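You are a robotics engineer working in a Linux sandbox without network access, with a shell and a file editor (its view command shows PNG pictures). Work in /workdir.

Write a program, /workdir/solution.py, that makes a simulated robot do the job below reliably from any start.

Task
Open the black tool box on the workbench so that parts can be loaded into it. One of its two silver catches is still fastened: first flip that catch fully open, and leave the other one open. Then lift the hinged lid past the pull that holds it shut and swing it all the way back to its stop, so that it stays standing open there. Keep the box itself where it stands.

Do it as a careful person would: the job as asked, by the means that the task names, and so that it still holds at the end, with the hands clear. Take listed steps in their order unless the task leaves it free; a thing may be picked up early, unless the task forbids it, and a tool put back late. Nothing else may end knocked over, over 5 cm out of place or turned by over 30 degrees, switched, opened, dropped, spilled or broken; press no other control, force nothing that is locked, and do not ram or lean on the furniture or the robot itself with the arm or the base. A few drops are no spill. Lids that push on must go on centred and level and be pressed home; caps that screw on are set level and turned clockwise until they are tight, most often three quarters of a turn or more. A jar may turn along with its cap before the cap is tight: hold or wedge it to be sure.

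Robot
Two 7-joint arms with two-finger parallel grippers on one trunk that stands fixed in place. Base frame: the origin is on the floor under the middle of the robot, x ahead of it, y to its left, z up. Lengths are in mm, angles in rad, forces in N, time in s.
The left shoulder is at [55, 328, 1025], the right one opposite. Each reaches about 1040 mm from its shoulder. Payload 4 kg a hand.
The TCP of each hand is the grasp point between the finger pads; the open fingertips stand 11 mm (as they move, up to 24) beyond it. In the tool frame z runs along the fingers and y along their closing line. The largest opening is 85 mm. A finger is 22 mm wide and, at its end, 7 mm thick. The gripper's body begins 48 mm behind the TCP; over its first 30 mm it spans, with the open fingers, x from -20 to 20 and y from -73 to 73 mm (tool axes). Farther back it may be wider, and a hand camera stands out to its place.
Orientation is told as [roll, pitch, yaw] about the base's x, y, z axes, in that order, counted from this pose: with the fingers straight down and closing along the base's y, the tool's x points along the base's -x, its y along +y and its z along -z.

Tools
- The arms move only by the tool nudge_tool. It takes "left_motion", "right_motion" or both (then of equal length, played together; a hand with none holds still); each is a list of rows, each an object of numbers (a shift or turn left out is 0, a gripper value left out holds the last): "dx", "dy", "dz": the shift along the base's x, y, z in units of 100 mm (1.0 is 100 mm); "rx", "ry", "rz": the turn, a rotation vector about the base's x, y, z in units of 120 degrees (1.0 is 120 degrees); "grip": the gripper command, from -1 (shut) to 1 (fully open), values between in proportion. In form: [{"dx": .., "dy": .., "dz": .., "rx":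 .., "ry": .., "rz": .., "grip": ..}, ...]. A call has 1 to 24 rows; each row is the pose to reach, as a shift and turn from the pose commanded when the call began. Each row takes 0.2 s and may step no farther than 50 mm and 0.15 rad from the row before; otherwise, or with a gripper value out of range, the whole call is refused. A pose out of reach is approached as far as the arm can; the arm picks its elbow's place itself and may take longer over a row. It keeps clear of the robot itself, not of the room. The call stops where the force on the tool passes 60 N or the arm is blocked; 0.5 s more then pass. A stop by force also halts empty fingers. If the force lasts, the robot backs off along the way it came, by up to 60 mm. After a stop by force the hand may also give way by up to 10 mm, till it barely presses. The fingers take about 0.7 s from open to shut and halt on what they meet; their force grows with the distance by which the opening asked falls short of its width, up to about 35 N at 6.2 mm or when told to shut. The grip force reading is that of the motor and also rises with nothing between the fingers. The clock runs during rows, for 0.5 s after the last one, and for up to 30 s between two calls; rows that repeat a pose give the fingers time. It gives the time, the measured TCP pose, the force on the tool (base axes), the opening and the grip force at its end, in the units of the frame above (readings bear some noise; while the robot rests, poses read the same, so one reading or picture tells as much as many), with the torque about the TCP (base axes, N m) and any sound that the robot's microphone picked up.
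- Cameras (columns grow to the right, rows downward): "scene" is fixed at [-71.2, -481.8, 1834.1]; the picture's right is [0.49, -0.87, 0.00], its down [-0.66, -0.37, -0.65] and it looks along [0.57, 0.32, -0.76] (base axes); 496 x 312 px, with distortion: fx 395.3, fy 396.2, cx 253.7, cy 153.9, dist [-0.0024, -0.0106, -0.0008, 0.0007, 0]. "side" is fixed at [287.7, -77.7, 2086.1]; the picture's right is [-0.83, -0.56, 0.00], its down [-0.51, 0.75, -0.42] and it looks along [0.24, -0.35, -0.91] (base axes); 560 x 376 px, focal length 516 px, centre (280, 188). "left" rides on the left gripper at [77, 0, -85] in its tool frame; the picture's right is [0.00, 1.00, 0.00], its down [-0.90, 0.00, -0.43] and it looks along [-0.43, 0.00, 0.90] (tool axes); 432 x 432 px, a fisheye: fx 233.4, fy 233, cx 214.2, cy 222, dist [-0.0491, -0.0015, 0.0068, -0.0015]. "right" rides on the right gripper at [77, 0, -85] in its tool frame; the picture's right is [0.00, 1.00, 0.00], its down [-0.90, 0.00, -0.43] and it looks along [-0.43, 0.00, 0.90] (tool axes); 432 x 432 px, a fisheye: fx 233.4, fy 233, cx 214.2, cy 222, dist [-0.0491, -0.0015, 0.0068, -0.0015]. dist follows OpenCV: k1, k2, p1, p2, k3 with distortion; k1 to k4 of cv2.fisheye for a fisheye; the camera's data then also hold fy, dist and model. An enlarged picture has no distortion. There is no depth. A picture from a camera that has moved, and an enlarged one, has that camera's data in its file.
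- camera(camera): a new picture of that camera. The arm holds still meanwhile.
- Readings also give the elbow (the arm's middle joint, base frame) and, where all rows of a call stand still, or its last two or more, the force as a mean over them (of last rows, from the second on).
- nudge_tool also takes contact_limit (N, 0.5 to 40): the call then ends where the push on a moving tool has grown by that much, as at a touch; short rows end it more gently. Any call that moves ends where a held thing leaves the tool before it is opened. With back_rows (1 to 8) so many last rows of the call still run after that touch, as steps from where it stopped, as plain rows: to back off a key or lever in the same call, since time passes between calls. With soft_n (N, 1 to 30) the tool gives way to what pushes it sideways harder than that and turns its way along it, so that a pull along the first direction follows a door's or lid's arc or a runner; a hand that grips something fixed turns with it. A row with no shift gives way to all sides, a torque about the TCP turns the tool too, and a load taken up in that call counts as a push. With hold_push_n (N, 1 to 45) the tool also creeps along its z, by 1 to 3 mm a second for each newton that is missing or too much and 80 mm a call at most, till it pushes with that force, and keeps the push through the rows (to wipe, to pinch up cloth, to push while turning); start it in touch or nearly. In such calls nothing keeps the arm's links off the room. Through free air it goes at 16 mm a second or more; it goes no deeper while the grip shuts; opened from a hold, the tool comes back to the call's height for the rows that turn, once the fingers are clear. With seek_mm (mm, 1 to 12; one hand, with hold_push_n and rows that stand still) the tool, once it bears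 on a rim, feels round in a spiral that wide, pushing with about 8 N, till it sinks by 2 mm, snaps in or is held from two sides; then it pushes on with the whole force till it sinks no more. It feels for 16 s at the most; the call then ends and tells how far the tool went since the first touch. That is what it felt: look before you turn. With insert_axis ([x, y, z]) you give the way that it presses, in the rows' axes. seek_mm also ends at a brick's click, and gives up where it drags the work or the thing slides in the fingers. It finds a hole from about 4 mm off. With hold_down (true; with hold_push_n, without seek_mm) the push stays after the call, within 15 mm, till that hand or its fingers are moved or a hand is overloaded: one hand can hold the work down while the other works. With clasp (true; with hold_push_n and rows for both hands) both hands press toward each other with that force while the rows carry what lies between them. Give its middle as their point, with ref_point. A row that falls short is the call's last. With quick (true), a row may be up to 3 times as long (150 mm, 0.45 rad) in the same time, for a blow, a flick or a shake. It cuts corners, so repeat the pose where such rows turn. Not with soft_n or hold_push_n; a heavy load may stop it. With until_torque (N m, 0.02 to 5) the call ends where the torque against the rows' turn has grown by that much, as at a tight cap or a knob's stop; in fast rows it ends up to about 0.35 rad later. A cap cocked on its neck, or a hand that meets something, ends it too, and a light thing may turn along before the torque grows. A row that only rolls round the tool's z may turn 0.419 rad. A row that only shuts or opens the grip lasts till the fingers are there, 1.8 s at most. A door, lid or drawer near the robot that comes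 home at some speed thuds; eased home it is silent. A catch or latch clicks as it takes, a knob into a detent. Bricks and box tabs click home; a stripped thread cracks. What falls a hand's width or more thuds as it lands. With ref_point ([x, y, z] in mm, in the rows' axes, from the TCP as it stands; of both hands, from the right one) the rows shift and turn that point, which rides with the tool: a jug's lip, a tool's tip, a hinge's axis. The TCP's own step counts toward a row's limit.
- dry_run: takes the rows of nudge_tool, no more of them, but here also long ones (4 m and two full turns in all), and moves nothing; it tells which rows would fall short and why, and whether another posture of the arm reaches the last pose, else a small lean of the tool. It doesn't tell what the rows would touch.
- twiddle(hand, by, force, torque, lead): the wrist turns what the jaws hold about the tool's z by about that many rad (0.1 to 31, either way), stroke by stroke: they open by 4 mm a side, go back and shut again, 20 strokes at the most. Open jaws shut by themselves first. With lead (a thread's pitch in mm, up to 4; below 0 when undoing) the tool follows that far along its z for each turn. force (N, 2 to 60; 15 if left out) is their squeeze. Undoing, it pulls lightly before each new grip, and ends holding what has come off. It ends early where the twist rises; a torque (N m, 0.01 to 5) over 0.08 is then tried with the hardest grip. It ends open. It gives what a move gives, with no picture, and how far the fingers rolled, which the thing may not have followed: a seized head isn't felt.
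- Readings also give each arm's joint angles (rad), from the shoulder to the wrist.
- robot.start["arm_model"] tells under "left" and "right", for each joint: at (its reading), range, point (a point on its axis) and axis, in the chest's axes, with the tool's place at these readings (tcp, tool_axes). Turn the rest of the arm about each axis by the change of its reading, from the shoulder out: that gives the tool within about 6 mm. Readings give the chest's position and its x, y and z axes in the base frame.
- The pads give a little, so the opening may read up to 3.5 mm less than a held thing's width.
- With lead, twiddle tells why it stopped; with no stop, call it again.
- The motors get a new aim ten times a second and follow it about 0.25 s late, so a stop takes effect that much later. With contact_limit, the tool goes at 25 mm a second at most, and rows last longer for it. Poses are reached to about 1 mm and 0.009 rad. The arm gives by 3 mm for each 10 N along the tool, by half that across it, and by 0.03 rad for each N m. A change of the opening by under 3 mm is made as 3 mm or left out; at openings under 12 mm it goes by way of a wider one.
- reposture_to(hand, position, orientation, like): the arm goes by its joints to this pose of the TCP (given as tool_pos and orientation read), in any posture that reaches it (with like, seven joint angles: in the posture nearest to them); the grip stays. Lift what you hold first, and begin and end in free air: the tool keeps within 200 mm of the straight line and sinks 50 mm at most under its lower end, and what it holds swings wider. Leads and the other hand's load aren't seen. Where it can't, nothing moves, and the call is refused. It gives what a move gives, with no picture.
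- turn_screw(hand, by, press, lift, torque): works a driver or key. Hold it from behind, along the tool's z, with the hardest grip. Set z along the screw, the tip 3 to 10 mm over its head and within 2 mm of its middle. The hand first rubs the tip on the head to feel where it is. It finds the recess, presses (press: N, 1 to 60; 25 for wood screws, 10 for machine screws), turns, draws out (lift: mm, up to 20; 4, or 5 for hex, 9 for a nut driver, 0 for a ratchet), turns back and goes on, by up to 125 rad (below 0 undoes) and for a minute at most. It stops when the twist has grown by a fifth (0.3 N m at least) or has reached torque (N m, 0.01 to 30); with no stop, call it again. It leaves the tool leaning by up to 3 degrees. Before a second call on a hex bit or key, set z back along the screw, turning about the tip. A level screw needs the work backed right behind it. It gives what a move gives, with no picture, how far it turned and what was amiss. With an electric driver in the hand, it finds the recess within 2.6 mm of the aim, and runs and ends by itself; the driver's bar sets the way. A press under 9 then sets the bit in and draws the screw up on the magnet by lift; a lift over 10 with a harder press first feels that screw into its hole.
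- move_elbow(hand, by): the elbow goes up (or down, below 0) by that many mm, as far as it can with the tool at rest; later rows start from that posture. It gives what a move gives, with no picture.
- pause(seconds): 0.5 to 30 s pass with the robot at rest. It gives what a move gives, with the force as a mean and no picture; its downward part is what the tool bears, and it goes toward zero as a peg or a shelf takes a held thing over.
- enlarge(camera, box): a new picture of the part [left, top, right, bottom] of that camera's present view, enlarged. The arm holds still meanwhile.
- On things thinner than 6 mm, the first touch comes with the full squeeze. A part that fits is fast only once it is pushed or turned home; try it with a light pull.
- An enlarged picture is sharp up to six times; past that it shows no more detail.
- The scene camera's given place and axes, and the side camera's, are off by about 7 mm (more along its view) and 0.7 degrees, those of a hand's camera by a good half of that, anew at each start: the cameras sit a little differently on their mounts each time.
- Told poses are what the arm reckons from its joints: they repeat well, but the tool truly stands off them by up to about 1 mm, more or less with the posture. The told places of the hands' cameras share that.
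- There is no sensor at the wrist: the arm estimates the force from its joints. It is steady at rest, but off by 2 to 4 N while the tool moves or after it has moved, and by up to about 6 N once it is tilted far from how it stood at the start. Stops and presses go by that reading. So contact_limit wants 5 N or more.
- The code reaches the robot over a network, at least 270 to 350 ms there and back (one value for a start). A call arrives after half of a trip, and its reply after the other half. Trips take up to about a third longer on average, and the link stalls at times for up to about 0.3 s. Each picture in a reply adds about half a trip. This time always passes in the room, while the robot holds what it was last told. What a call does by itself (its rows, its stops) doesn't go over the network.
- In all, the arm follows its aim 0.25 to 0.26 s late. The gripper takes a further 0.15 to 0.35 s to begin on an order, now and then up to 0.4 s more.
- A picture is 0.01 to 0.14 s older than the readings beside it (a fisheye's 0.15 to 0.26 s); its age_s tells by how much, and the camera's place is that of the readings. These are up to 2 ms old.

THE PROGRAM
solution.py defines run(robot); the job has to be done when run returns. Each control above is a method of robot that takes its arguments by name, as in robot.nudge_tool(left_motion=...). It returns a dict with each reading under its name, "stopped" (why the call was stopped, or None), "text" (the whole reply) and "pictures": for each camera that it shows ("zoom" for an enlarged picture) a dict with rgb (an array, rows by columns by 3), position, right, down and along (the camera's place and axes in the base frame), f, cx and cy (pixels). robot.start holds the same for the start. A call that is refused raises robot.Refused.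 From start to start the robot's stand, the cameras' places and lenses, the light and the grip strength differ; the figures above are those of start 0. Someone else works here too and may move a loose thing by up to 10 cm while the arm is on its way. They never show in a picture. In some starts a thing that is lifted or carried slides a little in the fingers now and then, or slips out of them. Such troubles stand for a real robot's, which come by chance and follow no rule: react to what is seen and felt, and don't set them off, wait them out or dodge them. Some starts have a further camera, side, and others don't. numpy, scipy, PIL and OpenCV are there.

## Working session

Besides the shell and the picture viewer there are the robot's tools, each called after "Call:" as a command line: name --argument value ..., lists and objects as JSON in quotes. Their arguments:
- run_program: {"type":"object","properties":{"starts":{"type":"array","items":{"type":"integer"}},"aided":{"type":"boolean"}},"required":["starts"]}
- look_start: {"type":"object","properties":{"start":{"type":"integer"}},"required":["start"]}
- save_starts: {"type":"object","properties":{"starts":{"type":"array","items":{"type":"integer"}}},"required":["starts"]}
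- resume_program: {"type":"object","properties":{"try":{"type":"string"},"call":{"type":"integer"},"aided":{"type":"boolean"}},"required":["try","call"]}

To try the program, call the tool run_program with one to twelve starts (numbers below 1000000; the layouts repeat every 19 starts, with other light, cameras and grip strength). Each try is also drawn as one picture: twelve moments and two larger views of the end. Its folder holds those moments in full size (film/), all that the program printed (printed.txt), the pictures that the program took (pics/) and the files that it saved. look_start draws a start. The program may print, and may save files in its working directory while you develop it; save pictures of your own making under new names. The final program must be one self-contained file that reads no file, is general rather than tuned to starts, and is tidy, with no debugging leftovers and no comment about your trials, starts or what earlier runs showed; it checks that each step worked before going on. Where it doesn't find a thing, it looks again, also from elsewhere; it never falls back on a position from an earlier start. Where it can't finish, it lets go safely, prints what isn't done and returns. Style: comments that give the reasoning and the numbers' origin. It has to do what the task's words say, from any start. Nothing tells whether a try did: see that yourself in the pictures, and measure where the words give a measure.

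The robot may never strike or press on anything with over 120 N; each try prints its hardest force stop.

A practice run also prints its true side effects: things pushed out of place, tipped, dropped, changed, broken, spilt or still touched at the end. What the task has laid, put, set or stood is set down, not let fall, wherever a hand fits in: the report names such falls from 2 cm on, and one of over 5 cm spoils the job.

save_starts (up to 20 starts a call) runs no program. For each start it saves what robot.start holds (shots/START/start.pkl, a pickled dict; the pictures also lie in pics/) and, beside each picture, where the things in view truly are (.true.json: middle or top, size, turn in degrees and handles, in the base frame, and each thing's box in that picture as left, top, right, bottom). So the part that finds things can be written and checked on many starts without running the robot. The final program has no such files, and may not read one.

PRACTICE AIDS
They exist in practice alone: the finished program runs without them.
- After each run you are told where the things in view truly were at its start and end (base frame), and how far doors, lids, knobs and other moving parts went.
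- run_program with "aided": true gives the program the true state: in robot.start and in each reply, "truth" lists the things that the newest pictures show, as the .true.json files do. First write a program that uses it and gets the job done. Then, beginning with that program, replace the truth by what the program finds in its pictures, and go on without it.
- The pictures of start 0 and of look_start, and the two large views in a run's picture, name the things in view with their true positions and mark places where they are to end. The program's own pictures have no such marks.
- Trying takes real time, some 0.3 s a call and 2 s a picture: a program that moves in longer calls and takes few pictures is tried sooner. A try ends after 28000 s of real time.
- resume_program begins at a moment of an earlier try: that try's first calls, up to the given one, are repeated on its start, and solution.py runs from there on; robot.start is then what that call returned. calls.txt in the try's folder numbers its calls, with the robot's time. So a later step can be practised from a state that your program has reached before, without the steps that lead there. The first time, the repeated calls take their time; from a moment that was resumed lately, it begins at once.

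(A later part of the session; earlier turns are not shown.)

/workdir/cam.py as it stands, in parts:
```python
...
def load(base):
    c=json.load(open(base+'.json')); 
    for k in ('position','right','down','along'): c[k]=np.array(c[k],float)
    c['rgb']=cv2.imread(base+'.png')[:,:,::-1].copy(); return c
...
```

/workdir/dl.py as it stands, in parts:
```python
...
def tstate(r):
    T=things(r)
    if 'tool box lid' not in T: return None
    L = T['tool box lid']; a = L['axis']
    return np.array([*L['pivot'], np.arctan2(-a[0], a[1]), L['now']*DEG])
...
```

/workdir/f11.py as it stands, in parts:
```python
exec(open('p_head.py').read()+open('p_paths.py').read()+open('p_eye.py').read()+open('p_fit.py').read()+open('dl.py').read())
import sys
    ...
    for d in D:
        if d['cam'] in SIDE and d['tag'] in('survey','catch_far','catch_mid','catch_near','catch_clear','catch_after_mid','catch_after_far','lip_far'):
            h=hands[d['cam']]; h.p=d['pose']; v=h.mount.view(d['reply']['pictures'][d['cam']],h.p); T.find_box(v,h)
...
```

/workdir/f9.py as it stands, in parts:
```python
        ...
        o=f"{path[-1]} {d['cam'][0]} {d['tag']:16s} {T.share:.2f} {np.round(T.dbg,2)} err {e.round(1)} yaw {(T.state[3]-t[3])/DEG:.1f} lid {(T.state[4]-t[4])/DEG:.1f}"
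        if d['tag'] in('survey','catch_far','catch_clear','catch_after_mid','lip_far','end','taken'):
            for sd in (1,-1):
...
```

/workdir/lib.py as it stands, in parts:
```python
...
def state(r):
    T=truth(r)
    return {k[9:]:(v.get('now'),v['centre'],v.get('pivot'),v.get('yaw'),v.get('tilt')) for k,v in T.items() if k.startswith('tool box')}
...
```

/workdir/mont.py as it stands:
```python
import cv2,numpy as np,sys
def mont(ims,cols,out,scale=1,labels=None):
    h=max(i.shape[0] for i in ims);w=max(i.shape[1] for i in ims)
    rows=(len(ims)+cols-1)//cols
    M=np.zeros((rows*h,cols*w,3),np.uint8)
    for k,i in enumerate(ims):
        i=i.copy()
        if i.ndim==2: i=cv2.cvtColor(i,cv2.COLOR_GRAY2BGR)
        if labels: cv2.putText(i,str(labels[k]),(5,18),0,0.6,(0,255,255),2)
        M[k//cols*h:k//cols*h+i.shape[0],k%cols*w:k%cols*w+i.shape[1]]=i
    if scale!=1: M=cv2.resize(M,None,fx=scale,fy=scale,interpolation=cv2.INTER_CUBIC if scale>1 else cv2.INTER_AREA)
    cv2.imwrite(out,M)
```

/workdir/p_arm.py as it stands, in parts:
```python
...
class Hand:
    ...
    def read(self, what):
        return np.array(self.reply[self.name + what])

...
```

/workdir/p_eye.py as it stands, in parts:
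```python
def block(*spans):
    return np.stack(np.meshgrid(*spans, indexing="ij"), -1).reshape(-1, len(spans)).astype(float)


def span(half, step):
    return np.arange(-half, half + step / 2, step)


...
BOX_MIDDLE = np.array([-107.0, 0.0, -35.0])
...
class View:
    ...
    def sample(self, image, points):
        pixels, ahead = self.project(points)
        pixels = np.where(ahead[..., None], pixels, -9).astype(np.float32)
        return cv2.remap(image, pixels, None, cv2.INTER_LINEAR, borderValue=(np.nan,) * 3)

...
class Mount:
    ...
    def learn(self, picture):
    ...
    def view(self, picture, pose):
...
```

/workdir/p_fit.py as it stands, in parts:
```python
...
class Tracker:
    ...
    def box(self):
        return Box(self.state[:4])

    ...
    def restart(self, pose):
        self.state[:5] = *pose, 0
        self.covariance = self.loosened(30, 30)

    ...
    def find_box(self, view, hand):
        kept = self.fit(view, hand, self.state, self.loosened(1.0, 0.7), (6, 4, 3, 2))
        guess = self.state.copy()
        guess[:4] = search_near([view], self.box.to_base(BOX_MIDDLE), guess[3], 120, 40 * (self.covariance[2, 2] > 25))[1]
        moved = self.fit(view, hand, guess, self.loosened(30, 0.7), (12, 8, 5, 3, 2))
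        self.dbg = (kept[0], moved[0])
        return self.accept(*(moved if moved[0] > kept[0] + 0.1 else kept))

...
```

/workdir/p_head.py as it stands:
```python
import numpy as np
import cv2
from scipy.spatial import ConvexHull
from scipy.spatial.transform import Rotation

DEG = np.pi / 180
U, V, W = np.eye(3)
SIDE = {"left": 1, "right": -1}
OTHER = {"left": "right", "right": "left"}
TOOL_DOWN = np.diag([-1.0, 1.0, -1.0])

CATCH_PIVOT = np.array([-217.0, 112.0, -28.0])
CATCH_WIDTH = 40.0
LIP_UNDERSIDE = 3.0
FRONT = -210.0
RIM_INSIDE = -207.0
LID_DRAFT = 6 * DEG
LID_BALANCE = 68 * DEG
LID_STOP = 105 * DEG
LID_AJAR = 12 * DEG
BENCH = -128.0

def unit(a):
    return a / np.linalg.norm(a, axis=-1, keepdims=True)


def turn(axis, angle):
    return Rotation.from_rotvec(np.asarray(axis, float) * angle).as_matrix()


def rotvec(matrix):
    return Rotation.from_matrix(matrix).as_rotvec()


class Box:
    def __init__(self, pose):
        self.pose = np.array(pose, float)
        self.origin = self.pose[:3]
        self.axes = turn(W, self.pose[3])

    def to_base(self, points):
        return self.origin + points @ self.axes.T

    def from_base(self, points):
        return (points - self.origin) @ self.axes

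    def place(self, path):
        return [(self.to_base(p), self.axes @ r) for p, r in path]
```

```bash
cd /workdir && cat > f12.py <<'EOF'
exec(open('p_head.py').read()+open('p_paths.py').read()+open('p_eye.py').read()+open('p_fit.py').read()+open('dl.py').read())
import sys
class H:
    def __init__(s,n): s.side=SIDE[n]; s.mount=Mount()
    def pose(s): return s.p
out=[]
for path in sys.argv[2:]:
    D=pickle.load(open(path+'/dump.pkl','rb')); st=D[0]['reply']; hands={n:H(n) for n in SIDE}
    for n in SIDE: hands[n].mount.learn(st['pictures'][n])
    T=Tracker(); T.restart(tstate(st)[:4])
    for d in D:
        if d['cam'] in SIDE and d['tag'] in('survey','catch_far','catch_mid','catch_near','catch_clear','catch_after_far'):
            h=hands[d['cam']]; h.p=d['pose']; v=h.mount.view(d['reply']['pictures'][d['cam']],h.p); T.find_box(v,h)
            if d['tag'] in ('survey','catch_clear','catch_after_far'): out.append((path[-1],d['tag'],v.__dict__,T.state.copy()))
pickle.dump(out,open(sys.argv[1],'wb'))
EOF
(python f12.py v/k1.pkl runs/009_start{3,4,5} &  python f12.py v/k2.pkl runs/009_start{6,7,8} ; wait)
cat > f13.py <<'EOF'
exec(open('p_head.py').read()+open('p_paths.py').read()+open('p_eye.py').read()+open('p_fit.py').read()+open('dl.py').read())
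K=pickle.load(open('v/k1.pkl','rb'))+pickle.load(open('v/k2.pkl','rb'))
def catch_angle(box,view,side,mm,r0,sat,half):
    EDGES=[(block((-0.5,),(-half,half),np.arange(r0,86,3)),W),(block(np.arange(2,18,4),(-20,20),(85,)),U),(block((-2,18.5),span(18,3),(85.5,)),V)]
    MARKS=np.vstack([e for e,_ in EDGES]); RUNS=np.vstack([np.tile(t,(len(e),1)) for e,t in EDGES])
    pivot=box.to_base(CATCH_PIVOT*[1,side,1]); shifts=block(span(2,1),span(2,1),(0,))@box.axes.T
    def merit(angle):
        axes=box.axes@turn(V,-angle)
        points=pivot+MARKS@axes.T; rays=points-view.eye
        across=mm*unit(np.cross(RUNS@axes.T,rays))
        a,b=(view.sample(view.rgb,points+shifts[:,None]+s*across) for s in (-1,1))
        change=np.nan_to_num(np.linalg.norm(a-b,axis=-1))
        return (change/(change+sat)).mean(1).max()
    return [(merit(a*DEG),a) for a in np.arange(0,100,3)]
for par in ((2,50,25,19.5),(2,50,12,19),(2,30,12,19),(1.3,50,8,19),(3,50,12,19)):
    print(par)
    for tag,sd in (('survey',1),('catch_clear',-1),('catch_clear',1),('catch_after_far',-1)):
        o=f'{tag:16s}{sd:2d}'
        for n,t,vd,st in K:
            if t!=tag: continue
            v=View.__new__(View); v.__dict__=vd
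            s=catch_angle(Box(st[:4]),v,sd,*par); m,a=max(s); other=max((x,b) for x,b in s if abs(b-90)>20); o+=f" | {a:3.0f} {m:.2f} {max(x for x,b in s if abs(b-90)<10)-other[0]:5.2f}"
        print(o)
EOF
python f13.py
```

```text
(2, 50, 25, 19.5)
survey           1 |  87 0.68  0.26 |  96 0.68  0.25 |  90 0.64  0.25 |  90 0.68  0.20 |  87 0.61  0.20 |  99 0.65  0.19
catch_clear     -1 |  84 0.69  0.19 |  81 0.74  0.23 |  75 0.57  0.00 |  84 0.69  0.14 |  81 0.75  0.23 |  78 0.59 -0.02
catch_clear      1 |  90 0.67  0.37 |  90 0.57  0.19 |  90 0.53  0.09 |  90 0.66  0.38 |  90 0.56  0.22 |  90 0.53  0.05
catch_after_far -1 |  87 0.61  0.03 |  93 0.66  0.07 |  99 0.75  0.06 |   3 0.61 -0.04 |  18 0.65 -0.08 |  90 0.75  0.06
(2, 50, 12, 19)
survey           1 |  87 0.80  0.26 |  96 0.80  0.22 |  90 0.77  0.24 |  90 0.80  0.18 |  87 0.76  0.19 |  96 0.78  0.18
catch_clear     -1 |  81 0.80  0.13 |  81 0.84  0.19 |  75 0.71 -0.03 |  81 0.80  0.11 |  81 0.85  0.17 |  75 0.73 -0.08
catch_clear      1 |  90 0.79  0.36 |  90 0.66  0.14 |  90 0.62  0.06 |  90 0.76  0.37 |  90 0.66  0.19 |   0 0.62 -0.01
catch_after_far -1 |  87 0.76  0.05 |  93 0.79  0.05 |  90 0.85  0.04 |  12 0.74 -0.01 |  18 0.80 -0.07 |  90 0.85  0.03
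(2, 30, 12, 19)
survey           1 |  87 0.78  0.22 |  93 0.77  0.19 |  87 0.75  0.20 |  87 0.79  0.15 |  87 0.74  0.16 |  99 0.76  0.16
catch_clear     -1 |  81 0.82  0.11 |  81 0.85  0.17 |  75 0.75 -0.02 |  81 0.82  0.09 |  81 0.86  0.14 |  75 0.77 -0.01
catch_clear      1 |  90 0.78  0.30 |  90 0.69  0.12 |  90 0.66  0.04 |  90 0.77  0.29 |  90 0.68  0.15 |   3 0.66 -0.02
catch_after_far -1 |  87 0.77  0.04 |  93 0.79  0.06 |  90 0.85  0.02 |  99 0.74  0.01 |  18 0.80 -0.06 |  90 0.86  0.02
(1.3, 50, 8, 19)
survey           1 |  87 0.81  0.27 |  96 0.81  0.22 |  87 0.79  0.26 |  90 0.82  0.20 |  87 0.77  0.22 |  96 0.79  0.19
catch_clear     -1 |  78 0.79  0.16 |  81 0.84  0.20 |  78 0.71 -0.06 |  81 0.81  0.14 |  81 0.86  0.19 |  78 0.76 -0.07
catch_clear      1 |  90 0.81  0.37 |  90 0.68  0.13 |  90 0.63  0.07 |  90 0.78  0.36 |  90 0.67  0.17 |   0 0.62 -0.02
catch_after_far -1 |  93 0.78  0.08 |  93 0.83  0.10 |  90 0.86  0.04 |  99 0.76  0.02 |  18 0.80 -0.06 |  90 0.87  0.05
(3, 50, 12, 19)
survey           1 |  84 0.83  0.21 |  96 0.83  0.17 |  93 0.80  0.19 |  96 0.82  0.14 |  84 0.78  0.15 |  99 0.80  0.14
catch_clear     -1 |  87 0.85  0.08 |  78 0.86 -0.06 |  75 0.77 -0.07 |  81 0.85  0.07 |  81 0.88  0.13 |  75 0.81 -0.10
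catch_clear      1 |  90 0.80  0.36 |  90 0.69  0.12 |  90 0.65  0.04 |  90 0.77  0.36 |  90 0.68  0.16 |   0 0.67 -0.03
catch_after_far -1 |  87 0.79  0.03 |  15 0.80 -0.00 |  99 0.88  0.04 |  12 0.79 -0.01 |  18 0.84 -0.06 |  99 0.87  0.01
```

```bash
cd /workdir && for s in 3 4 5; do cut -c1-170 runs/009_start$s/printed.txt; done | head -120
```

```text
catch right 5.639483080252204
survey 1.179172519759026
far right t 18.5 err [ 0.6  0.3 -0.2] F [-0.2  2.4 -1.2] gap 85.2  C=-0.0 LC=90.0 L=-0.0 moved=[0. 0. 0.] yaw=0.0 
grasp right t 27.4 err [ 0.2  0.8 -0. ] F [ 0.5  1.6 -2.4] gap 60.4  C=-0.0 LC=90.0 L=-0.0 moved=[0. 0. 0.] yaw=0.0 
pinch right t 29.5 err [-0.4 -0.2  0.2] F [ 0.7  2.3 -1.6] gap 40.0  C=0.0 LC=90.0 L=-0.0 moved=[0. 0. 0.] yaw=0.0 
arc 15 right t 31.5 err [0.3 0.  0.5] F [-1.4  1.1  1.3] gap 40.0  C=13.9 LC=90.0 L=-0.0 moved=[0. 0. 0.] yaw=0.0 
arc 32 right t 33.8 err [0.5 0.2 0.6] F [1.  1.8 1.7] gap 40.0  C=31.3 LC=90.0 L=-0.0 moved=[0. 0. 0.] yaw=0.0 
arc 49 right t 36.1 err [ 1.  -0.2  1.2] F [5.2 1.9 0.7] gap 40.0  C=48.4 LC=90.0 L=-0.0 moved=[0. 0. 0.] yaw=0.0 
arc 66 right t 38.4 err [1.1 0.  0.9] F [3.1 3.1 2.3] gap 40.0  C=66.6 LC=90.0 L=-0.0 moved=[-1.  0.  0.] yaw=0.0 
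arc 76 right t 40.0 err [1.1 0.  1.4] F [3.2 0.4 1.2] gap 40.0  C=76.4 LC=90.0 L=-0.0 moved=[-1.  0.  0.] yaw=0.0 
arc 81 right t 41.4 err [0.8 0.1 1.3] F [1.7 4.  4.6] gap 40.0  C=81.5 LC=90.0 L=-0.0 moved=[-1. -1.  0.] yaw=0.0 
arc 86 right t 42.6 err [1.  0.2 1.7] F [4.  1.1 3.2] gap 40.0  C=86.3 LC=90.0 L=-0.0 moved=[-1. -1.  0.] yaw=0.0 
arc 91 right t 43.9 err [0.6 0.2 3.4] F [1.8 4.1 6.6] gap 40.0  C=90.0 LC=90.0 L=-0.0 moved=[-1. -1.  0.] yaw=0.0 
let go right t 46.4 err [0.5 0.1 3.4] F [ 0.8  2.1 -1.9] gap 66.0  C=90.0 LC=90.0 L=-0.0 moved=[-2. -1.  0.] yaw=0.0 
clear right t 50.6 err [0.  0.2 0.3] F [-0.1  1.8 -2. ] gap 85.2  C=90.0 LC=90.0 L=-0.0 moved=[-2. -1.  0.] yaw=0.0 
lifter left 2.470729362624571 carrier 3.262100970509854 62 0.4363323129985824
far right t 66.9 err [-0.2  0.2  0.3] F [ 0.3  1.7 -1.8] gap 85.2  C=90.0 LC=90.0 L=-0.0 moved=[-2. -1.  0.] yaw=0.0 
far left t 73.1 err [ 0.1 -0.2  0.5] F [ 1.9 -1.2  1.3] gap 85.2  C=90.0 LC=90.0 L=-0.0 moved=[-2. -1.  0.] yaw=0.0 
under left t 89.5 err [ 0.2  0.1 -0.3] F [ 2.  -1.3  1.7] gap 0.0  C=90.0 LC=90.0 L=-0.0 moved=[-2. -1.  0.] yaw=0.0 
ajar left t 93.2 err [-0.4 -0.1 -0.6] F [ 1.6 -1.9 -1.9] gap 0.0  C=90.0 LC=90.0 L=12.2 moved=[-1. -1.  0.] yaw=0.0 
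near right t 97.4 err [ 0.4  0.4 -0.9] F [-0.3  2.1 -2.7] gap 85.2  C=90.0 LC=90.0 L=12.1 moved=[-1. -1.  0.] yaw=0.0 
inside right t 100.7 err [ 0.1  0.3 -0.1] F [ 0.3  0.4 -2.7] gap 85.2  C=90.0 LC=90.0 L=12.1 moved=[-1. -1.  0.] yaw=0.0 
take right t 103.3 err [-0.   0.1 -0.4] F [-2.5  1.7 -4.4] gap 85.2  C=90.0 LC=90.0 L=17.9 moved=[-1. -1.  0.] yaw=0.0 
park left t 110.5 err [ 0.2 -0.1 -0.1] F [ 2.3 -0.2  1.6] gap 85.2  C=90.0 LC=90.0 L=17.9 moved=[-1. -1.  0.] yaw=0.0 
swing right t 113.8 err [-0.   0.1 -0. ] F [-0.7  0.9 -3.9] gap 85.2  C=90.0 LC=90.0 L=30.0 moved=[-1. -1.  0.] yaw=0.0 
swing right t 115.9 err [ 0.   0.3 -0.3] F [-2.1  1.6 -5.3] gap 85.2  C=90.0 LC=90.0 L=42.1 moved=[-1. -1.  0.] yaw=0.0 
swing right t 118.0 err [-0.   0.1 -0.3] F [-0.7  3.2 -2.5] gap 85.2  C=90.0 LC=90.0 L=54.1 moved=[-1. -1.  0.] yaw=0.0 
swing right t 120.3 err [ 0.2 -0.1 -0.1] F [-0.9  0.1 -4.1] gap 85.2  C=90.0 LC=90.0 L=63.8 moved=[-1. -1.  0.] yaw=0.0 
swing right t 122.3 err [ 0.2  0.2 -0.4] F [-2.9  1.7 -0.8] gap 85.2  C=90.0 LC=90.0 L=68.2 moved=[-1. -1.  0.] yaw=0.0 
free right t 124.3 err [-0.   0.1 -0.2] F [-0.1  0.3 -1.6] gap 85.2  C=90.0 LC=90.0 L=68.2 moved=[-1. -1.  0.] yaw=0.0 
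astride right t 128.7 err [-0.2 -0.3 -0.4] F [ 0.3  1.7 -2.8] gap 85.2  C=90.0 LC=90.0 L=68.2 moved=[-1. -1.  0.] yaw=0.0 
g20 right t 131.6 err [-0.3 -0.3 -0.3] F [ 0.3  1.7 -2.8] gap 20.4  C=90.0 LC=90.0 L=68.2 moved=[-1. -1.  0.] yaw=0.0 
pinch right t 133.8 err [-0.5 -0.3  0.3] F [-1.9  1.6 -0.5] gap 4.1  C=90.0 LC=90.0 L=68.1 moved=[-1. -1.  0.] yaw=0.0 
carry right t 135.9 err [-0.  -0.5  0.7] F [ 0.3  1.6 -0.5] gap 4.1  C=90.0 LC=90.0 L=76.1 moved=[-1. -1.  0.] yaw=0.0 
carry right t 138.0 err [ 0.1 -0.6  0.8] F [-0.7  0.1 -2. ] gap 4.1  C=90.0 LC=90.0 L=85.4 moved=[-1. -1.  0.] yaw=0.0 
carry right t 140.1 err [-0.1 -0.7  0.8] F [-0.9  0.2  1.5] gap 4.1  C=90.0 LC=90.0 L=94.8 moved=[-1. -1.  0.] yaw=0.0 
carry right t 142.1 err [ 0.1 -0.6  0.7] F [ 0.2 -0.3 -0.5] gap 4.1  C=90.0 LC=90.0 L=104.2 moved=[-1. -1.  0.] yaw=0.0 
released right t 144.2 err [ 0.  -0.1  0.2] F [-0.1  0.4 -2.9] gap 40.0  C=90.0 LC=90.0 L=105.0 moved=[-1. -1.  0.] yaw=0.0 
clear right t 148.9 err [ 0.1  0.3 -0.1] F [ 0.2  0.8 -1.7] gap 85.2  C=90.0 LC=90.0 L=105.0 moved=[-1. -1.  0.] yaw=0.0 
catch right 2.6750428232615446
survey 0.8080531027533224
far right t 14.6 err [ 0.1 -0.2 -0.4] F [ 0.2 -0.9 -0.6] gap 85.1  C=-0.0 LC=90.0 L=-0.0 moved=[0. 0. 0.] yaw=0.0 
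grasp right t 24.2 err [-0.1 -0.1 -0.2] F [ 0.4 -1.9 -0.1] gap 60.5  C=-0.0 LC=90.0 L=-0.0 moved=[0. 0. 0.] yaw=0.0 
pinch right t 26.3 err [-0.2 -0.3  0.1] F [ 0.1 -3.3  0. ] gap 40.0  C=0.0 LC=90.0 L=-0.0 moved=[0. 0. 0.] yaw=0.0 
arc 15 right t 28.4 err [ 1.2 -0.1  0.4] F [ 4.4 -2.3 -0.9] gap 40.0  C=13.1 LC=90.0 L=-0.0 moved=[0. 0. 0.] yaw=0.0 
arc 32 right t 30.8 err [0.5 0.1 0.9] F [ 2.5 -0.1 -0.6] gap 40.0  C=30.7 LC=90.0 L=-0.0 moved=[0. 0. 0.] yaw=0.0 
arc 49 right t 33.1 err [1.9 0.2 2.7] F [ 3.7 -0.1  2.9] gap 40.0  C=47.2 LC=90.0 L=-0.0 moved=[-0.7 -0.7  0. ] yaw=-0.4 
arc 66 right t 35.4 err [1.9 0.3 2.9] F [ 3.  -0.5  3.3] gap 40.0  C=65.8 LC=90.0 L=-0.0 moved=[-0.7 -0.7  0. ] yaw=-0.4 
arc 76 right t 37.2 err [2.2 0.5 3.9] F [ 3.5 -0.6  2.5] gap 40.0  C=75.7 LC=90.0 L=-0.0 moved=[-0.7 -0.7  0. ] yaw=-0.4 
arc 81 right t 38.4 err [2.1 0.3 2.9] F [2.2 0.4 3.6] gap 40.0  C=81.7 LC=90.0 L=-0.0 moved=[-0.7 -0.7  0. ] yaw=-0.4 
arc 86 right t 39.7 err [2.3 0.4 4.2] F [4.2 0.1 4.1] gap 40.0  C=85.9 LC=90.0 L=-0.0 moved=[-0.7 -0.7  0. ] yaw=-0.4 
arc 91 right t 41.0 err [2.1 0.3 5.7] F [2.3 0.4 7.6] gap 40.0  C=90.0 LC=90.0 L=-0.0 moved=[-0.7 -0.7  0. ] yaw=-0.4 
let go right t 43.3 err [2.2 0.2 5.8] F [ 0.2 -0.5  0.6] gap 66.0  C=90.0 LC=90.0 L=-0.0 moved=[-1.4  0.   0. ] yaw=-0.4 
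clear right t 47.2 err [-0.1 -0.2  0.2] F [ 1.1 -1.6 -0.7] gap 85.1  C=90.0 LC=90.0 L=-0.0 moved=[-1.4  0.   0. ] yaw=-0.4 
lifter right 1.2709727491584748 carrier 3.6239327775412407 160 0.0
far right t 60.2 err [-0.4 -0.2  0. ] F [ 0.3 -0.1 -0.7] gap 85.1  C=90.0 LC=90.0 L=-0.0 moved=[-1.4  0.   0. ] yaw=-0.4 
far left t 73.2 err [ 0.7  0.4 -0.1] F [1.3 0.8 1.7] gap 85.1  C=90.0 LC=90.0 L=-0.0 moved=[-1.4  0.   0. ] yaw=-0.4 
under right t 89.5 err [ 0.3  0.7 -0.4] F [-0.8 -2.  -0.3] gap 0.0  C=90.0 LC=90.0 L=-0.0 moved=[-1.4  0.   0. ] yaw=-0.4 
ajar right t 93.2 err [-0.1  0.4  0.1] F [-2.2 -0.9 -4.8] gap 0.0  C=90.0 LC=90.0 L=12.3 moved=[-1.4  0.   0. ] yaw=-0.4 
near left t 97.2 err [-0.1 -0.1 -0.5] F [1.6 0.8 1.5] gap 85.1  C=90.0 LC=90.0 L=12.2 moved=[-0.7 -0.7  0. ] yaw=-0.4 
inside left t 100.5 err [ 0.3 -0.5 -0.3] F [ 1.1  1.5 -0.8] gap 85.1  C=90.0 LC=90.0 L=12.2 moved=[-0.7 -0.7  0. ] yaw=-0.4 
take left t 103.2 err [-0.2  0.2  0.3] F [ 0.4  0.1 -2.4] gap 85.1  C=90.0 LC=90.0 L=18.1 moved=[-0.7 -0.7  0. ] yaw=-0.4 
park right t 109.9 err [-0.3  0.4 -0.3] F [-0.4 -1.2 -0.9] gap 85.1  C=90.0 LC=90.0 L=18.0 moved=[-0.7 -0.7  0. ] yaw=-0.4 
swing left t 113.1 err [-0.3  0.1 -0.2] F [-0.1  1.4 -3.7] gap 85.1  C=90.0 LC=90.0 L=30.0 moved=[-0.7 -0.7  0. ] yaw=-0.4 
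swing left t 115.2 err [ 0.   0.3 -0.5] F [ 1.1  1.  -0.8] gap 85.1  C=90.0 LC=90.0 L=42.1 moved=[-0.7 -0.7  0. ] yaw=-0.4 
swing left t 117.2 err [0.5 0.5 0.2] F [ 0.6  0.1 -0.9] gap 85.1  C=90.0 LC=90.0 L=54.4 moved=[-0.7 -0.7  0. ] yaw=-0.4 
swing left t 119.3 err [0.2 0.6 0.2] F [-0.3  1.3 -0.2] gap 85.1  C=90.0 LC=90.0 L=64.0 moved=[-0.7 -0.7  0. ] yaw=-0.4 
swing left t 121.4 err [ 0.2  0.3 -0.5] F [ 1.1  1.6 -0.8] gap 85.1  C=90.0 LC=90.0 L=68.3 moved=[-0.7 -0.7  0. ] yaw=-0.4 
free left t 123.3 err [-0.  -0.   0.5] F [3.5 1.  1.7] gap 85.1  C=90.0 LC=90.0 L=68.3 moved=[-0.7 -0.7  0. ] yaw=-0.4 
astride left t 127.7 err [0.2 0.4 0.3] F [ 0.4  1.1 -1. ] gap 85.1  C=90.0 LC=90.0 L=68.3 moved=[-0.7 -0.7  0. ] yaw=-0.4 
g20 left t 130.5 err [-0.1  0.4  0.2] F [ 0.3  1.1 -1.1] gap 19.6  C=90.0 LC=90.0 L=68.3 moved=[-0.7 -0.7  0. ] yaw=-0.4 
pinch left t 132.7 err [-0.2  0.4  0.3] F [ 0.4  0.8 -0.6] gap 4.0  C=90.0 LC=90.0 L=68.3 moved=[-0.7 -0.7  0. ] yaw=-0.4 
carry left t 134.8 err [-0.1  0.4  0.3] F [-1.1  2.5 -0.6] gap 4.0  C=90.0 LC=90.0 L=76.1 moved=[-0.7 -0.7  0. ] yaw=-0.4 
carry left t 136.8 err [-0.1  0.4  0.4] F [0.4 3.6 1.7] gap 4.0  C=90.0 LC=90.0 L=85.5 moved=[-0.7 -0.7  0. ] yaw=-0.4 
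carry left t 139.0 err [0.1 0.5 0.5] F [1.1 1.3 0.3] gap 4.0  C=90.0 LC=90.0 L=94.9 moved=[-0.7 -0.7  0. ] yaw=-0.4 
carry left t 141.0 err [ 0.6  0.6 -0. ] F [2.3 0.8 2.7] gap 4.0  C=90.0 LC=90.0 L=104.3 moved=[-0.7 -0.7  0. ] yaw=-0.4 
released left t 142.9 err [-0.   0.1  0.1] F [2.2 0.6 1.3] gap 40.0  C=90.0 LC=90.0 L=105.0 moved=[-0.7 -0.7  0. ] yaw=-0.4 
clear left t 147.8 err [0.2 0.3 0.1] F [2.1 0.3 0.9] gap 85.1  C=90.0 LC=90.0 L=105.0 moved=[-0.7 -0.7  0. ] yaw=-0.4 
catch right 3.079111978811004
survey 0.5512613596164192
far right t 15.3 err [ 0.4  0.3 -1. ] F [ 0.2 -2.1  1.4] gap 85.1  C=-0.0 LC=90.0 L=-0.0 moved=[0. 0. 0.] yaw=0.0 
grasp right t 24.2 err [-0.7 -0.   0.1] F [ 0.1 -3.3  1.9] gap 60.5  C=-0.0 LC=90.0 L=-0.0 moved=[0. 0. 0.] yaw=0.0 
pinch right t 26.4 err [-0.3  1.  -0.8] F [-0.3 -2.3  2.5] gap 40.0  C=0.2 LC=90.0 L=-0.0 moved=[0. 0. 0.] yaw=0.0 
arc 15 right t 28.5 err [ 1.2  1.  -0.3] F [ 4.9 -0.6  1.8] gap 40.0  C=13.2 LC=90.0 L=-0.0 moved=[0. 0. 0.] yaw=0.0 
arc 32 right t 30.7 err [0.7 0.6 0. ] F [ 4.1 -0.6  1.8] gap 40.0  C=30.8 LC=90.0 L=-0.0 moved=[0. 0. 0.] yaw=0.0 
arc 49 right t 33.0 err [1.4 0.6 1.2] F [ 5.3 -1.2  2.2] gap 40.0  C=48.7 LC=90.0 L=-0.0 moved=[-0.7 -0.7  0. ] yaw=0.0 
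arc 66 right t 35.2 err [2.1 0.3 2.6] F [ 5.1 -1.6  1.9] gap 40.0  C=67.0 LC=90.0 L=-0.0 moved=[-1.4  0.   0. ] yaw=0.0 
arc 76 right t 36.9 err [2.3 0.6 4.4] F [ 5.7 -1.5  1.7] gap 40.0  C=76.4 LC=90.0 L=-0.0 moved=[-2.1 -0.7  0. ] yaw=0.0 
arc 81 right t 38.1 err [2.3 0.5 3.8] F [ 4.9 -1.3  2.4] gap 40.0  C=82.4 LC=90.0 L=-0.0 moved=[-2.1 -0.7  0. ] yaw=0.0 
arc 86 right t 39.3 err [2.6 0.6 4.8] F [ 5.4 -2.4  3.5] gap 40.0  C=87.0 LC=90.0 L=-0.0 moved=[-2.1 -0.7  0. ] yaw=0.0 
arc 91 right t 40.6 err [2.8 0.4 7.9] F [ 3.7 -2.1  7.6] gap 40.0  C=90.0 LC=90.0 L=-0.0 moved=[-2.1 -0.7  0. ] yaw=0.0 
let go right t 43.3 err [2.7 0.3 8. ] F [ 0.7 -3.7  2. ] gap 66.6  C=89.9 LC=90.0 L=-0.0 moved=[-2.1 -0.7  0. ] yaw=0.0 
clear right t 47.1 err [-0.6 -0.2 -0.3] F [ 1.3 -3.7 -0.4] gap 85.1  C=89.9 LC=90.0 L=-0.0 moved=[-2.1 -0.7  0. ] yaw=0.0 
lifter right 1.2901791315219988 carrier 3.3881642138095804 160 0.0
far right t 58.4 err [-0.  -0.2 -0.5] F [ 4.2 -3.9  1.7] gap 85.1  C=89.9 LC=90.0 L=-0.0 moved=[-2.1 -0.7  0. ] yaw=0.0 
far left t 71.3 err [-0.2  0.2  0.2] F [ 2.6 -4.7 -1.6] gap 85.1  C=89.9 LC=90.0 L=-0.0 moved=[-2.1 -0.7  0. ] yaw=0.0 
under right t 87.0 err [0.3 0.3 0. ] F [ 1.5 -3.2  1.9] gap 0.0  C=89.9 LC=90.0 L=-0.0 moved=[-2.1 -0.7  0. ] yaw=0.0 
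ajar right t 90.7 err [-0.4 -0.5 -0.2] F [ 1.3 -4.7 -2.6] gap 0.0  C=90.0 LC=90.0 L=12.4 moved=[-2.1 -0.7  0. ] yaw=0.0 
near left t 94.5 err [-0.1  0.2 -0.5] F [ 2.3 -3.7 -1.8] gap 85.1  C=90.0 LC=90.0 L=12.3 moved=[-2.1 -0.7  0. ] yaw=0.0 
inside left t 97.6 err [ 0.1  0.  -0.9] F [ 2.3 -3.  -1.9] gap 85.1  C=90.0 LC=90.0 L=12.2 moved=[-2.1 -0.7  0. ] yaw=0.0 
take left t 100.3 err [-0.3 -0.1  0.1] F [ 2.3 -3.3 -4.5] gap 85.1  C=90.0 LC=90.0 L=17.9 moved=[-2.1 -0.7  0. ] yaw=0.0 
park right t 108.4 err [-0.1 -0.1 -0.1] F [ 1.8 -4.9 -1.2] gap 85.1  C=90.0 LC=90.0 L=17.8 moved=[-2.1 -0.7  0. ] yaw=0.0 
swing left t 111.5 err [ 0.  -0.2 -0.2] F [ 1.5 -2.5 -3.6] gap 85.1  C=90.0 LC=90.0 L=29.9 moved=[-2.1 -0.7  0. ] yaw=0.0 
swing left t 113.6 err [-0.2 -0.3 -0.3] F [ 1.9 -2.9 -4. ] gap 85.1  C=90.0 LC=90.0 L=41.9 moved=[-2.1 -0.7  0. ] yaw=0.0 
swing left t 115.7 err [-0.   0.1 -0.5] F [ 1.5 -2.5 -3.8] gap 85.1  C=90.0 LC=90.0 L=53.9 moved=[-2.1 -0.7  0. ] yaw=0.0 
swing left t 117.7 err [ 0.  0. -0.] F [ 2.9 -2.3 -2.7] gap 85.1  C=90.0 LC=90.0 L=63.6 moved=[-2.1 -0.7  0. ] yaw=0.0 
swing left t 119.7 err [-0.3  0.   0. ] F [ 2.1 -3.4 -3.1] gap 85.1  C=90.0 LC=90.0 L=68.4 moved=[-2.1 -0.7  0. ] yaw=0.0 
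free left t 121.6 err [-0.1 -0.6  0.1] F [ 2.5 -3.6 -1.9] gap 85.1  C=90.0 LC=90.0 L=68.4 moved=[-2.1 -0.7  0. ] yaw=0.0 
astride left t 125.8 err [-0.1  0.1 -0.3] F [ 4.  -3.7 -5.1] gap 85.1  C=90.0 LC=90.0 L=68.4 moved=[-2.1 -0.7  0. ] yaw=0.0 
g20 left t 128.8 err [-0.3  0.2  0. ] F [ 4.1 -3.8 -5.2] gap 20.5  C=90.0 LC=90.0 L=68.4 moved=[-2.1 -0.7  0. ] yaw=0.0 
pinch left t 130.7 err [-0.4  0.1  0. ] F [ 4.  -3.6 -5. ] gap 3.8  C=90.0 LC=90.0 L=68.3 moved=[-2.1 -0.7  0. ] yaw=0.0 
carry left t 132.7 err [-0.6  0.1  0.2] F [ 3.5 -4.9 -2.9] gap 3.8  C=90.0 LC=90.0 L=76.1 moved=[-2.1 -0.7  0. ] yaw=0.0 
carry left t 134.7 err [ 0.1 -0.2  0.6] F [ 3.6 -5.3 -2.1] gap 3.8  C=90.0 LC=90.0 L=85.6 moved=[-2.1 -0.7  0. ] yaw=0.0 
carry left t 136.8 err [ 0.1 -0.1  0.5] F [ 3.8 -5.8 -1.1] gap 3.8  C=90.0 LC=90.0 L=95.0 moved=[-2.1 -0.7  0. ] yaw=0.0 
carry left t 138.9 err [ 0.7 -0.2  0.4] F [ 5.  -4.9 -0.1] gap 3.8  C=90.0 LC=90.0 L=104.6 moved=[-2.1 -0.7  0. ] yaw=0.0 
released left t 140.9 err [-0.1  0.7  0.7] F [ 2.5 -3.9 -1.9] gap 40.0  C=90.0 LC=90.0 L=105.0 moved=[-2.1 -0.7  0. ] yaw=0.0 
clear left t 145.4 err [-0.6  0.4 -0.1] F [ 2.5 -3.5 -2.2] gap 85.1  C=90.0 LC=90.0 L=105.0 moved=[-2.1 -0.7  0. ] yaw=0.0 
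```

```bash
cd /workdir && cat > f14.py <<'EOF'
exec(open('p_head.py').read()+open('p_paths.py').read()+open('p_eye.py').read()+open('p_fit.py').read()+open('dl.py').read())
import sys,copy
class H:
    def __init__(s,n): s.side=SIDE[n]; s.mount=Mount()
    def pose(s): return s.p
rng=np.random.default_rng(int(sys.argv[1][-1]))
for path in sys.argv[1:]:
    D=pickle.load(open(path+'/dump.pkl','rb')); st=D[0]['reply']; hands={n:H(n) for n in SIDE}
    for n in SIDE: hands[n].mount.learn(st['pictures'][n])
    T=Tracker(); T.restart(tstate(st)[:4])
    for d in D:
        if d['cam'] in SIDE and d['tag'] in('survey','catch_far','catch_mid','catch_near','lid_far','lip_far','lip_mid','lip_near'):
            h=hands[d['cam']]; h.p=d['pose']; v=h.mount.view(d['reply']['pictures'][d['cam']],h.p); T.find_box(v,h); t=tstate(d['reply'])
            o=f"{path[-1]} {d['tag']:11s} {T.share:.2f} "
            for dist,dy in ((15,0),(30,5),(60,-10),(100,15),(100,0),(250,40),(300,0)):
                X=copy.deepcopy(T); a=rng.uniform(0,6.28); mid=X.box.to_base(BOX_MIDDLE)+dist*np.array([np.cos(a),np.sin(a),0]); X.state[3]+=dy*DEG; X.state[:3]=mid-turn(W,X.state[3])@BOX_MIDDLE
                if dist>200: X.restart(X.state[:4].copy())
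                acc=X.accept; res=[]
                X.accept=lambda s,st,c: res.append((s,st))
                X.find_box(v,h); s,stt=res[0]; e=np.linalg.norm(Box(t[:4]).from_base(Box(stt[:4]).to_base(np.array([-210,0,0.])))-[-210,0,0])
                o+=f'| {s:.2f} {e:4.0f}'
            print(o,flush=True)
EOF
time (python f14.py runs/009_start{3,4} > v/o1.txt &  python f14.py runs/009_start{6,8} > v/o2.txt; wait); cat v/o1.txt v/o2.txt | sort -k2,2 -s
```

```text
3 catch_far   0.86 | 0.87    2| 0.87    2| 0.87    3| 0.86    2| 0.86    2| 0.07  214| 0.51  393
4 catch_far   0.81 | 0.82    3| 0.81    3| 0.82    3| 0.80    3| 0.80    3| 0.39  164| 0.32  189
6 catch_far   0.85 | 0.87    3| 0.89    3| 0.88    3| 0.88    2| 0.88    3| 0.12  284| 0.22  171
8 catch_far   0.91 | 0.92    5| 0.92    5| 0.92    5| 0.91    5| 0.93    5| 0.37  158| 0.35  159
3 catch_mid   0.81 | 0.82    1| 0.81    1| 0.82    1| 0.82    1| 0.82    1| 0.55  115| 0.21  202
4 catch_mid   0.74 | 0.77    3| 0.77    3| 0.74    3| 0.77    3| 0.73    3| 0.58  129| 0.30  181
6 catch_mid   0.86 | 0.86    1| 0.86    1| 0.86    1| 0.86    1| 0.86    1| 0.14  124| 0.25  164
8 catch_mid   0.88 | 0.87    4| 0.89    4| 0.89    4| 0.88    4| 0.89    4| 0.18   93| 0.37  320
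3 catch_near  0.65 | 0.64    1| 0.66    1| 0.65    1| 0.32  117| 0.63    1| 0.04  225| 0.19  147
4 catch_near  0.87 | 0.87    3| 0.87    3| 0.87    3| 0.87    3| 0.87    3| 0.06  182| 0.22  295
6 catch_near  0.63 | 0.63    0| 0.63    0| 0.63    0| 0.32  119| 0.63    0| 0.18  189| 0.20  346
8 catch_near  0.78 | 0.79    2| 0.79    2| 0.79    2| 0.78    2| 0.78    2| 0.20  168| 0.34  237
3 lid_far     0.79 | 0.79    2| 0.79    2| 0.80    2| 0.80    2| 0.78    2| 0.52  131| 0.35  157
4 lid_far     0.84 | 0.82    3| 0.81    2| 0.80    2| 0.81    2| 0.81    2| 0.40  142| 0.00  298
6 lid_far     0.78 | 0.82    2| 0.81    2| 0.81    2| 0.81    2| 0.82    2| 0.21  180| 0.49  167
8 lid_far     0.86 | 0.85    3| 0.85    3| 0.84    3| 0.85    3| 0.85    3| 0.21   63| 0.38  285
3 lip_far     0.86 | 0.85    2| 0.86    2| 0.86    2| 0.86    2| 0.86    2| 0.15  303| 0.10  303
4 lip_far     0.90 | 0.91    3| 0.92    3| 0.92    3| 0.91    3| 0.92    3| 0.21  217| 0.33  312
6 lip_far     0.86 | 0.87    2| 0.86    2| 0.88    2| 0.87    2| 0.87    2| 0.25  177| 0.45  280
8 lip_far     0.90 | 0.92    3| 0.91    3| 0.92    3| 0.92    3| 0.91    3| 0.22  126| 0.36  247
3 lip_mid     0.85 | 0.89    2| 0.87    2| 0.85    2| 0.86    2| 0.87    2| 0.50  101| 0.27  129
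4 lip_mid     0.94 | 0.95    3| 0.94    3| 0.94    3| 0.95    3| 0.93    3| 0.24  132| 0.28  314
6 lip_mid     0.87 | 0.85    1| 0.85    1| 0.86    1| 0.86    1| 0.86    1| 0.59  136| 0.28  303
8 lip_mid     0.95 | 0.95    2| 0.95    2| 0.95    2| 0.95    2| 0.95    2| 0.25  115| 0.46  418
3 lip_near    0.47 | 0.29   15| 0.33   29| 0.45    1| 0.37   59| 0.45    2| 0.27  244| 0.30  199
4 lip_near    0.85 | 0.86    1| 0.84    1| 0.84    1| 0.85    1| 0.83    1| 0.32   82| 0.21  388
6 lip_near    0.49 | 0.34   15| 0.16   30| 0.25   97| 0.19  115| 0.17  113| 0.28  216| 0.30  194
8 lip_near    0.84 | 0.82    4| 0.82    4| 0.84    4| 0.84    4| 0.81    4| 0.28  146| 0.35  218
3 survey      0.90 | 0.90    3| 0.90    3| 0.89    3| 0.90    3| 0.90    3| 0.09  212| 0.52  211
4 survey      0.91 | 0.92    3| 0.91    3| 0.92    3| 0.92    3| 0.90    3| 0.22  158| 0.20  303
6 survey      0.92 | 0.92    4| 0.93    3| 0.92    3| 0.92    3| 0.93    3| 0.21  135| 0.27  139
8 survey      0.94 | 0.94    6| 0.95    6| 0.94    6| 0.94    6| 0.94    6| 0.06  189| 0.40  136
real	0m49.750s
user	1m26.217s
sys	0m5.447s
```

```bash
cd /workdir && sed -i "s/if d\['tag'\] in('survey','catch_far','catch_clear','catch_after_mid','lip_far','end','taken'):/if 0:/" f9.py && (python f9.py runs/009_start{3,4,5} > v/o1.txt &  python f9.py runs/009_start{6,7,8} > v/o2.txt; wait); cat v/o1.txt v/o2.txt | sort -k3,3 -s | grep -v after
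```

```text
3 r ajar             0.84 8.0 err [-2.1 -1.1 -0.3] yaw -0.3 lid -0.2
4 l ajar             0.83 4.0 err [ 0.2 -2.5  1. ] yaw 0.2 lid -2.5
5 l ajar             0.83 10.0 err [-0.   0.8 -0.1] yaw 0.3 lid -2.7
6 r ajar             0.81 12.0 err [-0.5 -0.3  0.2] yaw -0.3 lid 0.2
7 l ajar             0.86 12.0 err [-0.3  0.9  0.5] yaw 0.0 lid -1.5
8 l ajar             0.85 6.0 err [-0.7  1.2  1.1] yaw -0.4 lid -2.2
3 l balance          0.78 70.0 err [-1.3 -1.2 -1. ] yaw -0.3 lid 0.5
4 r balance          0.81 70.0 err [-0.5 -1.5 -0.4] yaw 0.2 lid 0.3
5 r balance          0.82 70.0 err [ 0.6  1.2 -1.1] yaw 0.3 lid 0.4
6 l balance          0.79 70.0 err [ 0.6 -1.1  0.2] yaw -0.2 lid 0.5
7 r balance          0.83 72.0 err [-0.   0.5 -1.4] yaw -0.2 lid 0.6
8 r balance          0.79 72.0 err [0.6 0.  0.7] yaw -0.3 lid 0.1
3 r catch_clear      0.70 [0.7 0.7] err [ 1.3 -0.  -0.6] yaw 0.2 lid 0.0
4 r catch_clear      0.73 [0.73 0.73] err [ 1.5 -3.1  0.6] yaw 0.4 lid 0.0
5 r catch_clear      0.68 [0.68 0.7 ] err [ 1.7  0.3 -0.9] yaw 0.5 lid 0.0
6 r catch_clear      0.68 [0.68 0.7 ] err [ 1.4 -0.6  0.2] yaw 0.4 lid 0.0
7 r catch_clear      0.71 [0.71 0.7 ] err [ 0.2 -0.9 -1.1] yaw -0.0 lid 0.0
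8 r catch_clear      0.71 [0.71 0.66] err [ 0.9 -0.2  1.2] yaw 0.1 lid -0.0
3 r catch_far        0.86 [0.86 0.84] err [ 0.4 -2.  -0.6] yaw 0.5 lid 0.0
4 r catch_far        0.80 [0.8  0.82] err [ 0.7 -2.   1.7] yaw -0.2 lid 0.0
5 r catch_far        0.91 [0.91 0.93] err [1.8 1.5 1.2] yaw 0.4 lid 0.0
6 r catch_far        0.85 [0.85 0.87] err [2.1 1.7 2.4] yaw 0.4 lid -0.0
7 r catch_far        0.82 [0.82 0.85] err [ 0.2 -1.9 -0.6] yaw -0.2 lid 0.0
8 r catch_far        0.92 [0.92 0.93] err [2.2 0.6 4.5] yaw -0.3 lid -0.0
3 r catch_mid        0.83 [0.83 0.81] err [ 0.8 -0.8  0. ] yaw 0.4 lid 0.0
4 r catch_mid        0.74 [0.74 0.77] err [ 1.8 -1.3  2.3] yaw -0.1 lid -0.0
5 r catch_mid        0.89 [0.89 0.91] err [2.1 1.4 0.9] yaw 0.3 lid -0.0
6 r catch_mid        0.87 [0.87 0.86] err [1.  0.9 1.1] yaw 0.4 lid 0.0
7 r catch_mid        0.77 [0.77 0.79] err [ 1.1 -0.9 -0.5] yaw -0.1 lid 0.0
8 r catch_mid        0.87 [0.87 0.88] err [1.7 1.4 3.5] yaw -0.1 lid -0.0
3 r catch_near       0.66 [0.66 0.66] err [ 0.6 -0.3 -0.2] yaw 0.4 lid 0.0
4 r catch_near       0.89 [0.89 0.87] err [ 1.6 -1.   1.6] yaw -0.2 lid 0.0
5 r catch_near       0.75 [0.75 0.74] err [1.2 1.2 0. ] yaw 0.2 lid 0.0
6 r catch_near       0.62 [0.62 0.64] err [1.1 0.3 0.5] yaw 0.4 lid 0.0
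7 r catch_near       0.89 [0.89 0.89] err [ 0.9 -1.2 -0.7] yaw -0.2 lid 0.0
8 r catch_near       0.78 [0.78 0.82] err [1.  0.5 2. ] yaw -0.2 lid -0.0
3 l end              0.87 108.0 err [-0.9 -2.4 -1.3] yaw -0.4 lid 0.5
3 r end              0.72 90.0 err [ 0.8 -2.9 -1.5] yaw -0.3 lid -14.8
4 r end              0.85 106.0 err [-0.3 -0.5 -1. ] yaw 0.2 lid 0.4
4 l end              0.85 108.0 err [ 1.  -0.8 -1.4] yaw -0.1 lid 5.0
5 r end              0.87 106.0 err [ 0.7  2.7 -1.5] yaw 0.4 lid 0.4
5 l end              0.88 94.0 err [ 1.9  2.1 -0.7] yaw 0.3 lid -2.9
6 l end              0.86 108.0 err [ 0.8 -2.  -0. ] yaw -0.3 lid -0.2
6 r end              0.73 92.0 err [ 1.4 -2.8 -0.3] yaw -0.3 lid -14.3
7 r end              0.84 108.0 err [ 0.2  0.9 -1.9] yaw -0.1 lid 0.5
7 l end              0.86 108.0 err [ 1.  -0.  -1.9] yaw -0.3 lid 2.5
8 r end              0.87 104.0 err [0.7 0.2 0.3] yaw -0.2 lid -0.2
8 l end              0.93 100.0 err [0.8 1.1 0.7] yaw -0.3 lid -1.7
3 r lid_far          0.80 [0.8 0.8] err [ 1.1 -1.5  0.6] yaw -0.1 lid 0.0
4 l lid_far          0.83 [0.83 0.84] err [ 1.  -1.6  0.6] yaw 0.2 lid 0.0
5 l lid_far          0.87 [0.87 0.84] err [ 1.   1.2 -0.1] yaw 0.3 lid 0.0
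6 r lid_far          0.81 [0.81 0.81] err [ 1.  -1.3  0.4] yaw -0.1 lid 0.1
7 l lid_far          0.85 [0.85 0.84] err [ 0.4  0.2 -0.4] yaw -0.1 lid 0.0
8 l lid_far          0.84 [0.84 0.87] err [1.  0.4 1.4] yaw -0.2 lid -0.0
3 l lip_far          0.86 [0.86 0.86] err [0.3 0.1 0.8] yaw -0.3 lid 0.0
4 r lip_far          0.92 [0.92 0.92] err [ 0.  -2.3  1.2] yaw 0.3 lid 0.0
5 r lip_far          0.89 [0.89 0.9 ] err [ 0.6  0.6 -0. ] yaw 0.3 lid 0.0
6 l lip_far          0.88 [0.88 0.87] err [0.3 0.8 0.7] yaw -0.3 lid 0.1
7 r lip_far          0.90 [0.9  0.91] err [-0.7  0.4 -0.1] yaw -0.0 lid 0.0
8 r lip_far          0.93 [0.93 0.93] err [0.5 1.1 2.4] yaw -0.2 lid 0.0
3 l lip_mid          0.83 [0.83 0.84] err [0.5 0.9 0. ] yaw -0.3 lid 0.0
4 r lip_mid          0.94 [0.94 0.94] err [-0.  -2.6  1.1] yaw 0.3 lid 0.0
5 r lip_mid          0.94 [0.94 0.93] err [0.8 0.1 1. ] yaw 0.4 lid 0.0
6 l lip_mid          0.87 [0.87 0.85] err [-0.2  1.   0. ] yaw -0.3 lid 0.1
7 r lip_mid          0.93 [0.93 0.94] err [-0.5 -0.2  0. ] yaw 0.1 lid 0.1
8 r lip_mid          0.95 [0.95 0.96] err [0.2 0.2 1.9] yaw -0.1 lid 0.0
3 l lip_near         0.47 [0.47 0.35] err [0.5 0.9 0. ] yaw -0.3 lid 0.0
4 r lip_near         0.84 [0.84 0.85] err [ 0.3 -1.9  0.9] yaw 0.2 lid 0.0
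5 r lip_near         0.81 [0.81 0.81] err [ 0.5  0.5 -0.1] yaw 0.3 lid 0.0
6 l lip_near         0.49 [0.49 0.19] err [-0.2  1.   0. ] yaw -0.3 lid 0.1
7 r lip_near         0.78 [0.78 0.78] err [0.1 0.4 0.6] yaw 0.0 lid 0.0
8 r lip_near         0.83 [0.83 0.82] err [0.3 0.3 1. ] yaw -0.3 lid 0.0
3 r survey           0.91 [0.63 0.91] err [ 0.3 -3.3  0.7] yaw 0.3 lid 0.0
4 r survey           0.92 [0.92 0.92] err [ 0.3 -0.6  2.3] yaw -0.4 lid 0.0
5 r survey           0.93 [0.25 0.93] err [2.7 1.  1.7] yaw 0.6 lid 0.0
6 r survey           0.93 [0.93 0.92] err [1.6 1.1 3. ] yaw 0.2 lid -0.0
7 r survey           0.91 [0.58 0.91] err [-1.1 -1.4 -0.4] yaw -0.3 lid 0.0
8 r survey           0.94 [0.53 0.94] err [3.2 1.  5.2] yaw -0.1 lid -0.0
3 l taken            0.60 12.0 err [-1.6  0.6 -0.1] yaw -0.5 lid -5.2
4 r taken            0.72 18.0 err [-0.8 -2.4  0.7] yaw 0.2 lid 0.0
5 r taken            0.71 16.0 err [ 0.1  0.4 -0.2] yaw 0.3 lid 0.3
6 l taken            0.64 12.0 err [0.3 0.7 0.5] yaw -0.4 lid -4.7
7 r taken            0.79 16.0 err [-0.7  0.3 -0. ] yaw -0.1 lid -0.2
8 r taken            0.72 20.0 err [0.2 0.2 1.2] yaw -0.3 lid 0.3
```

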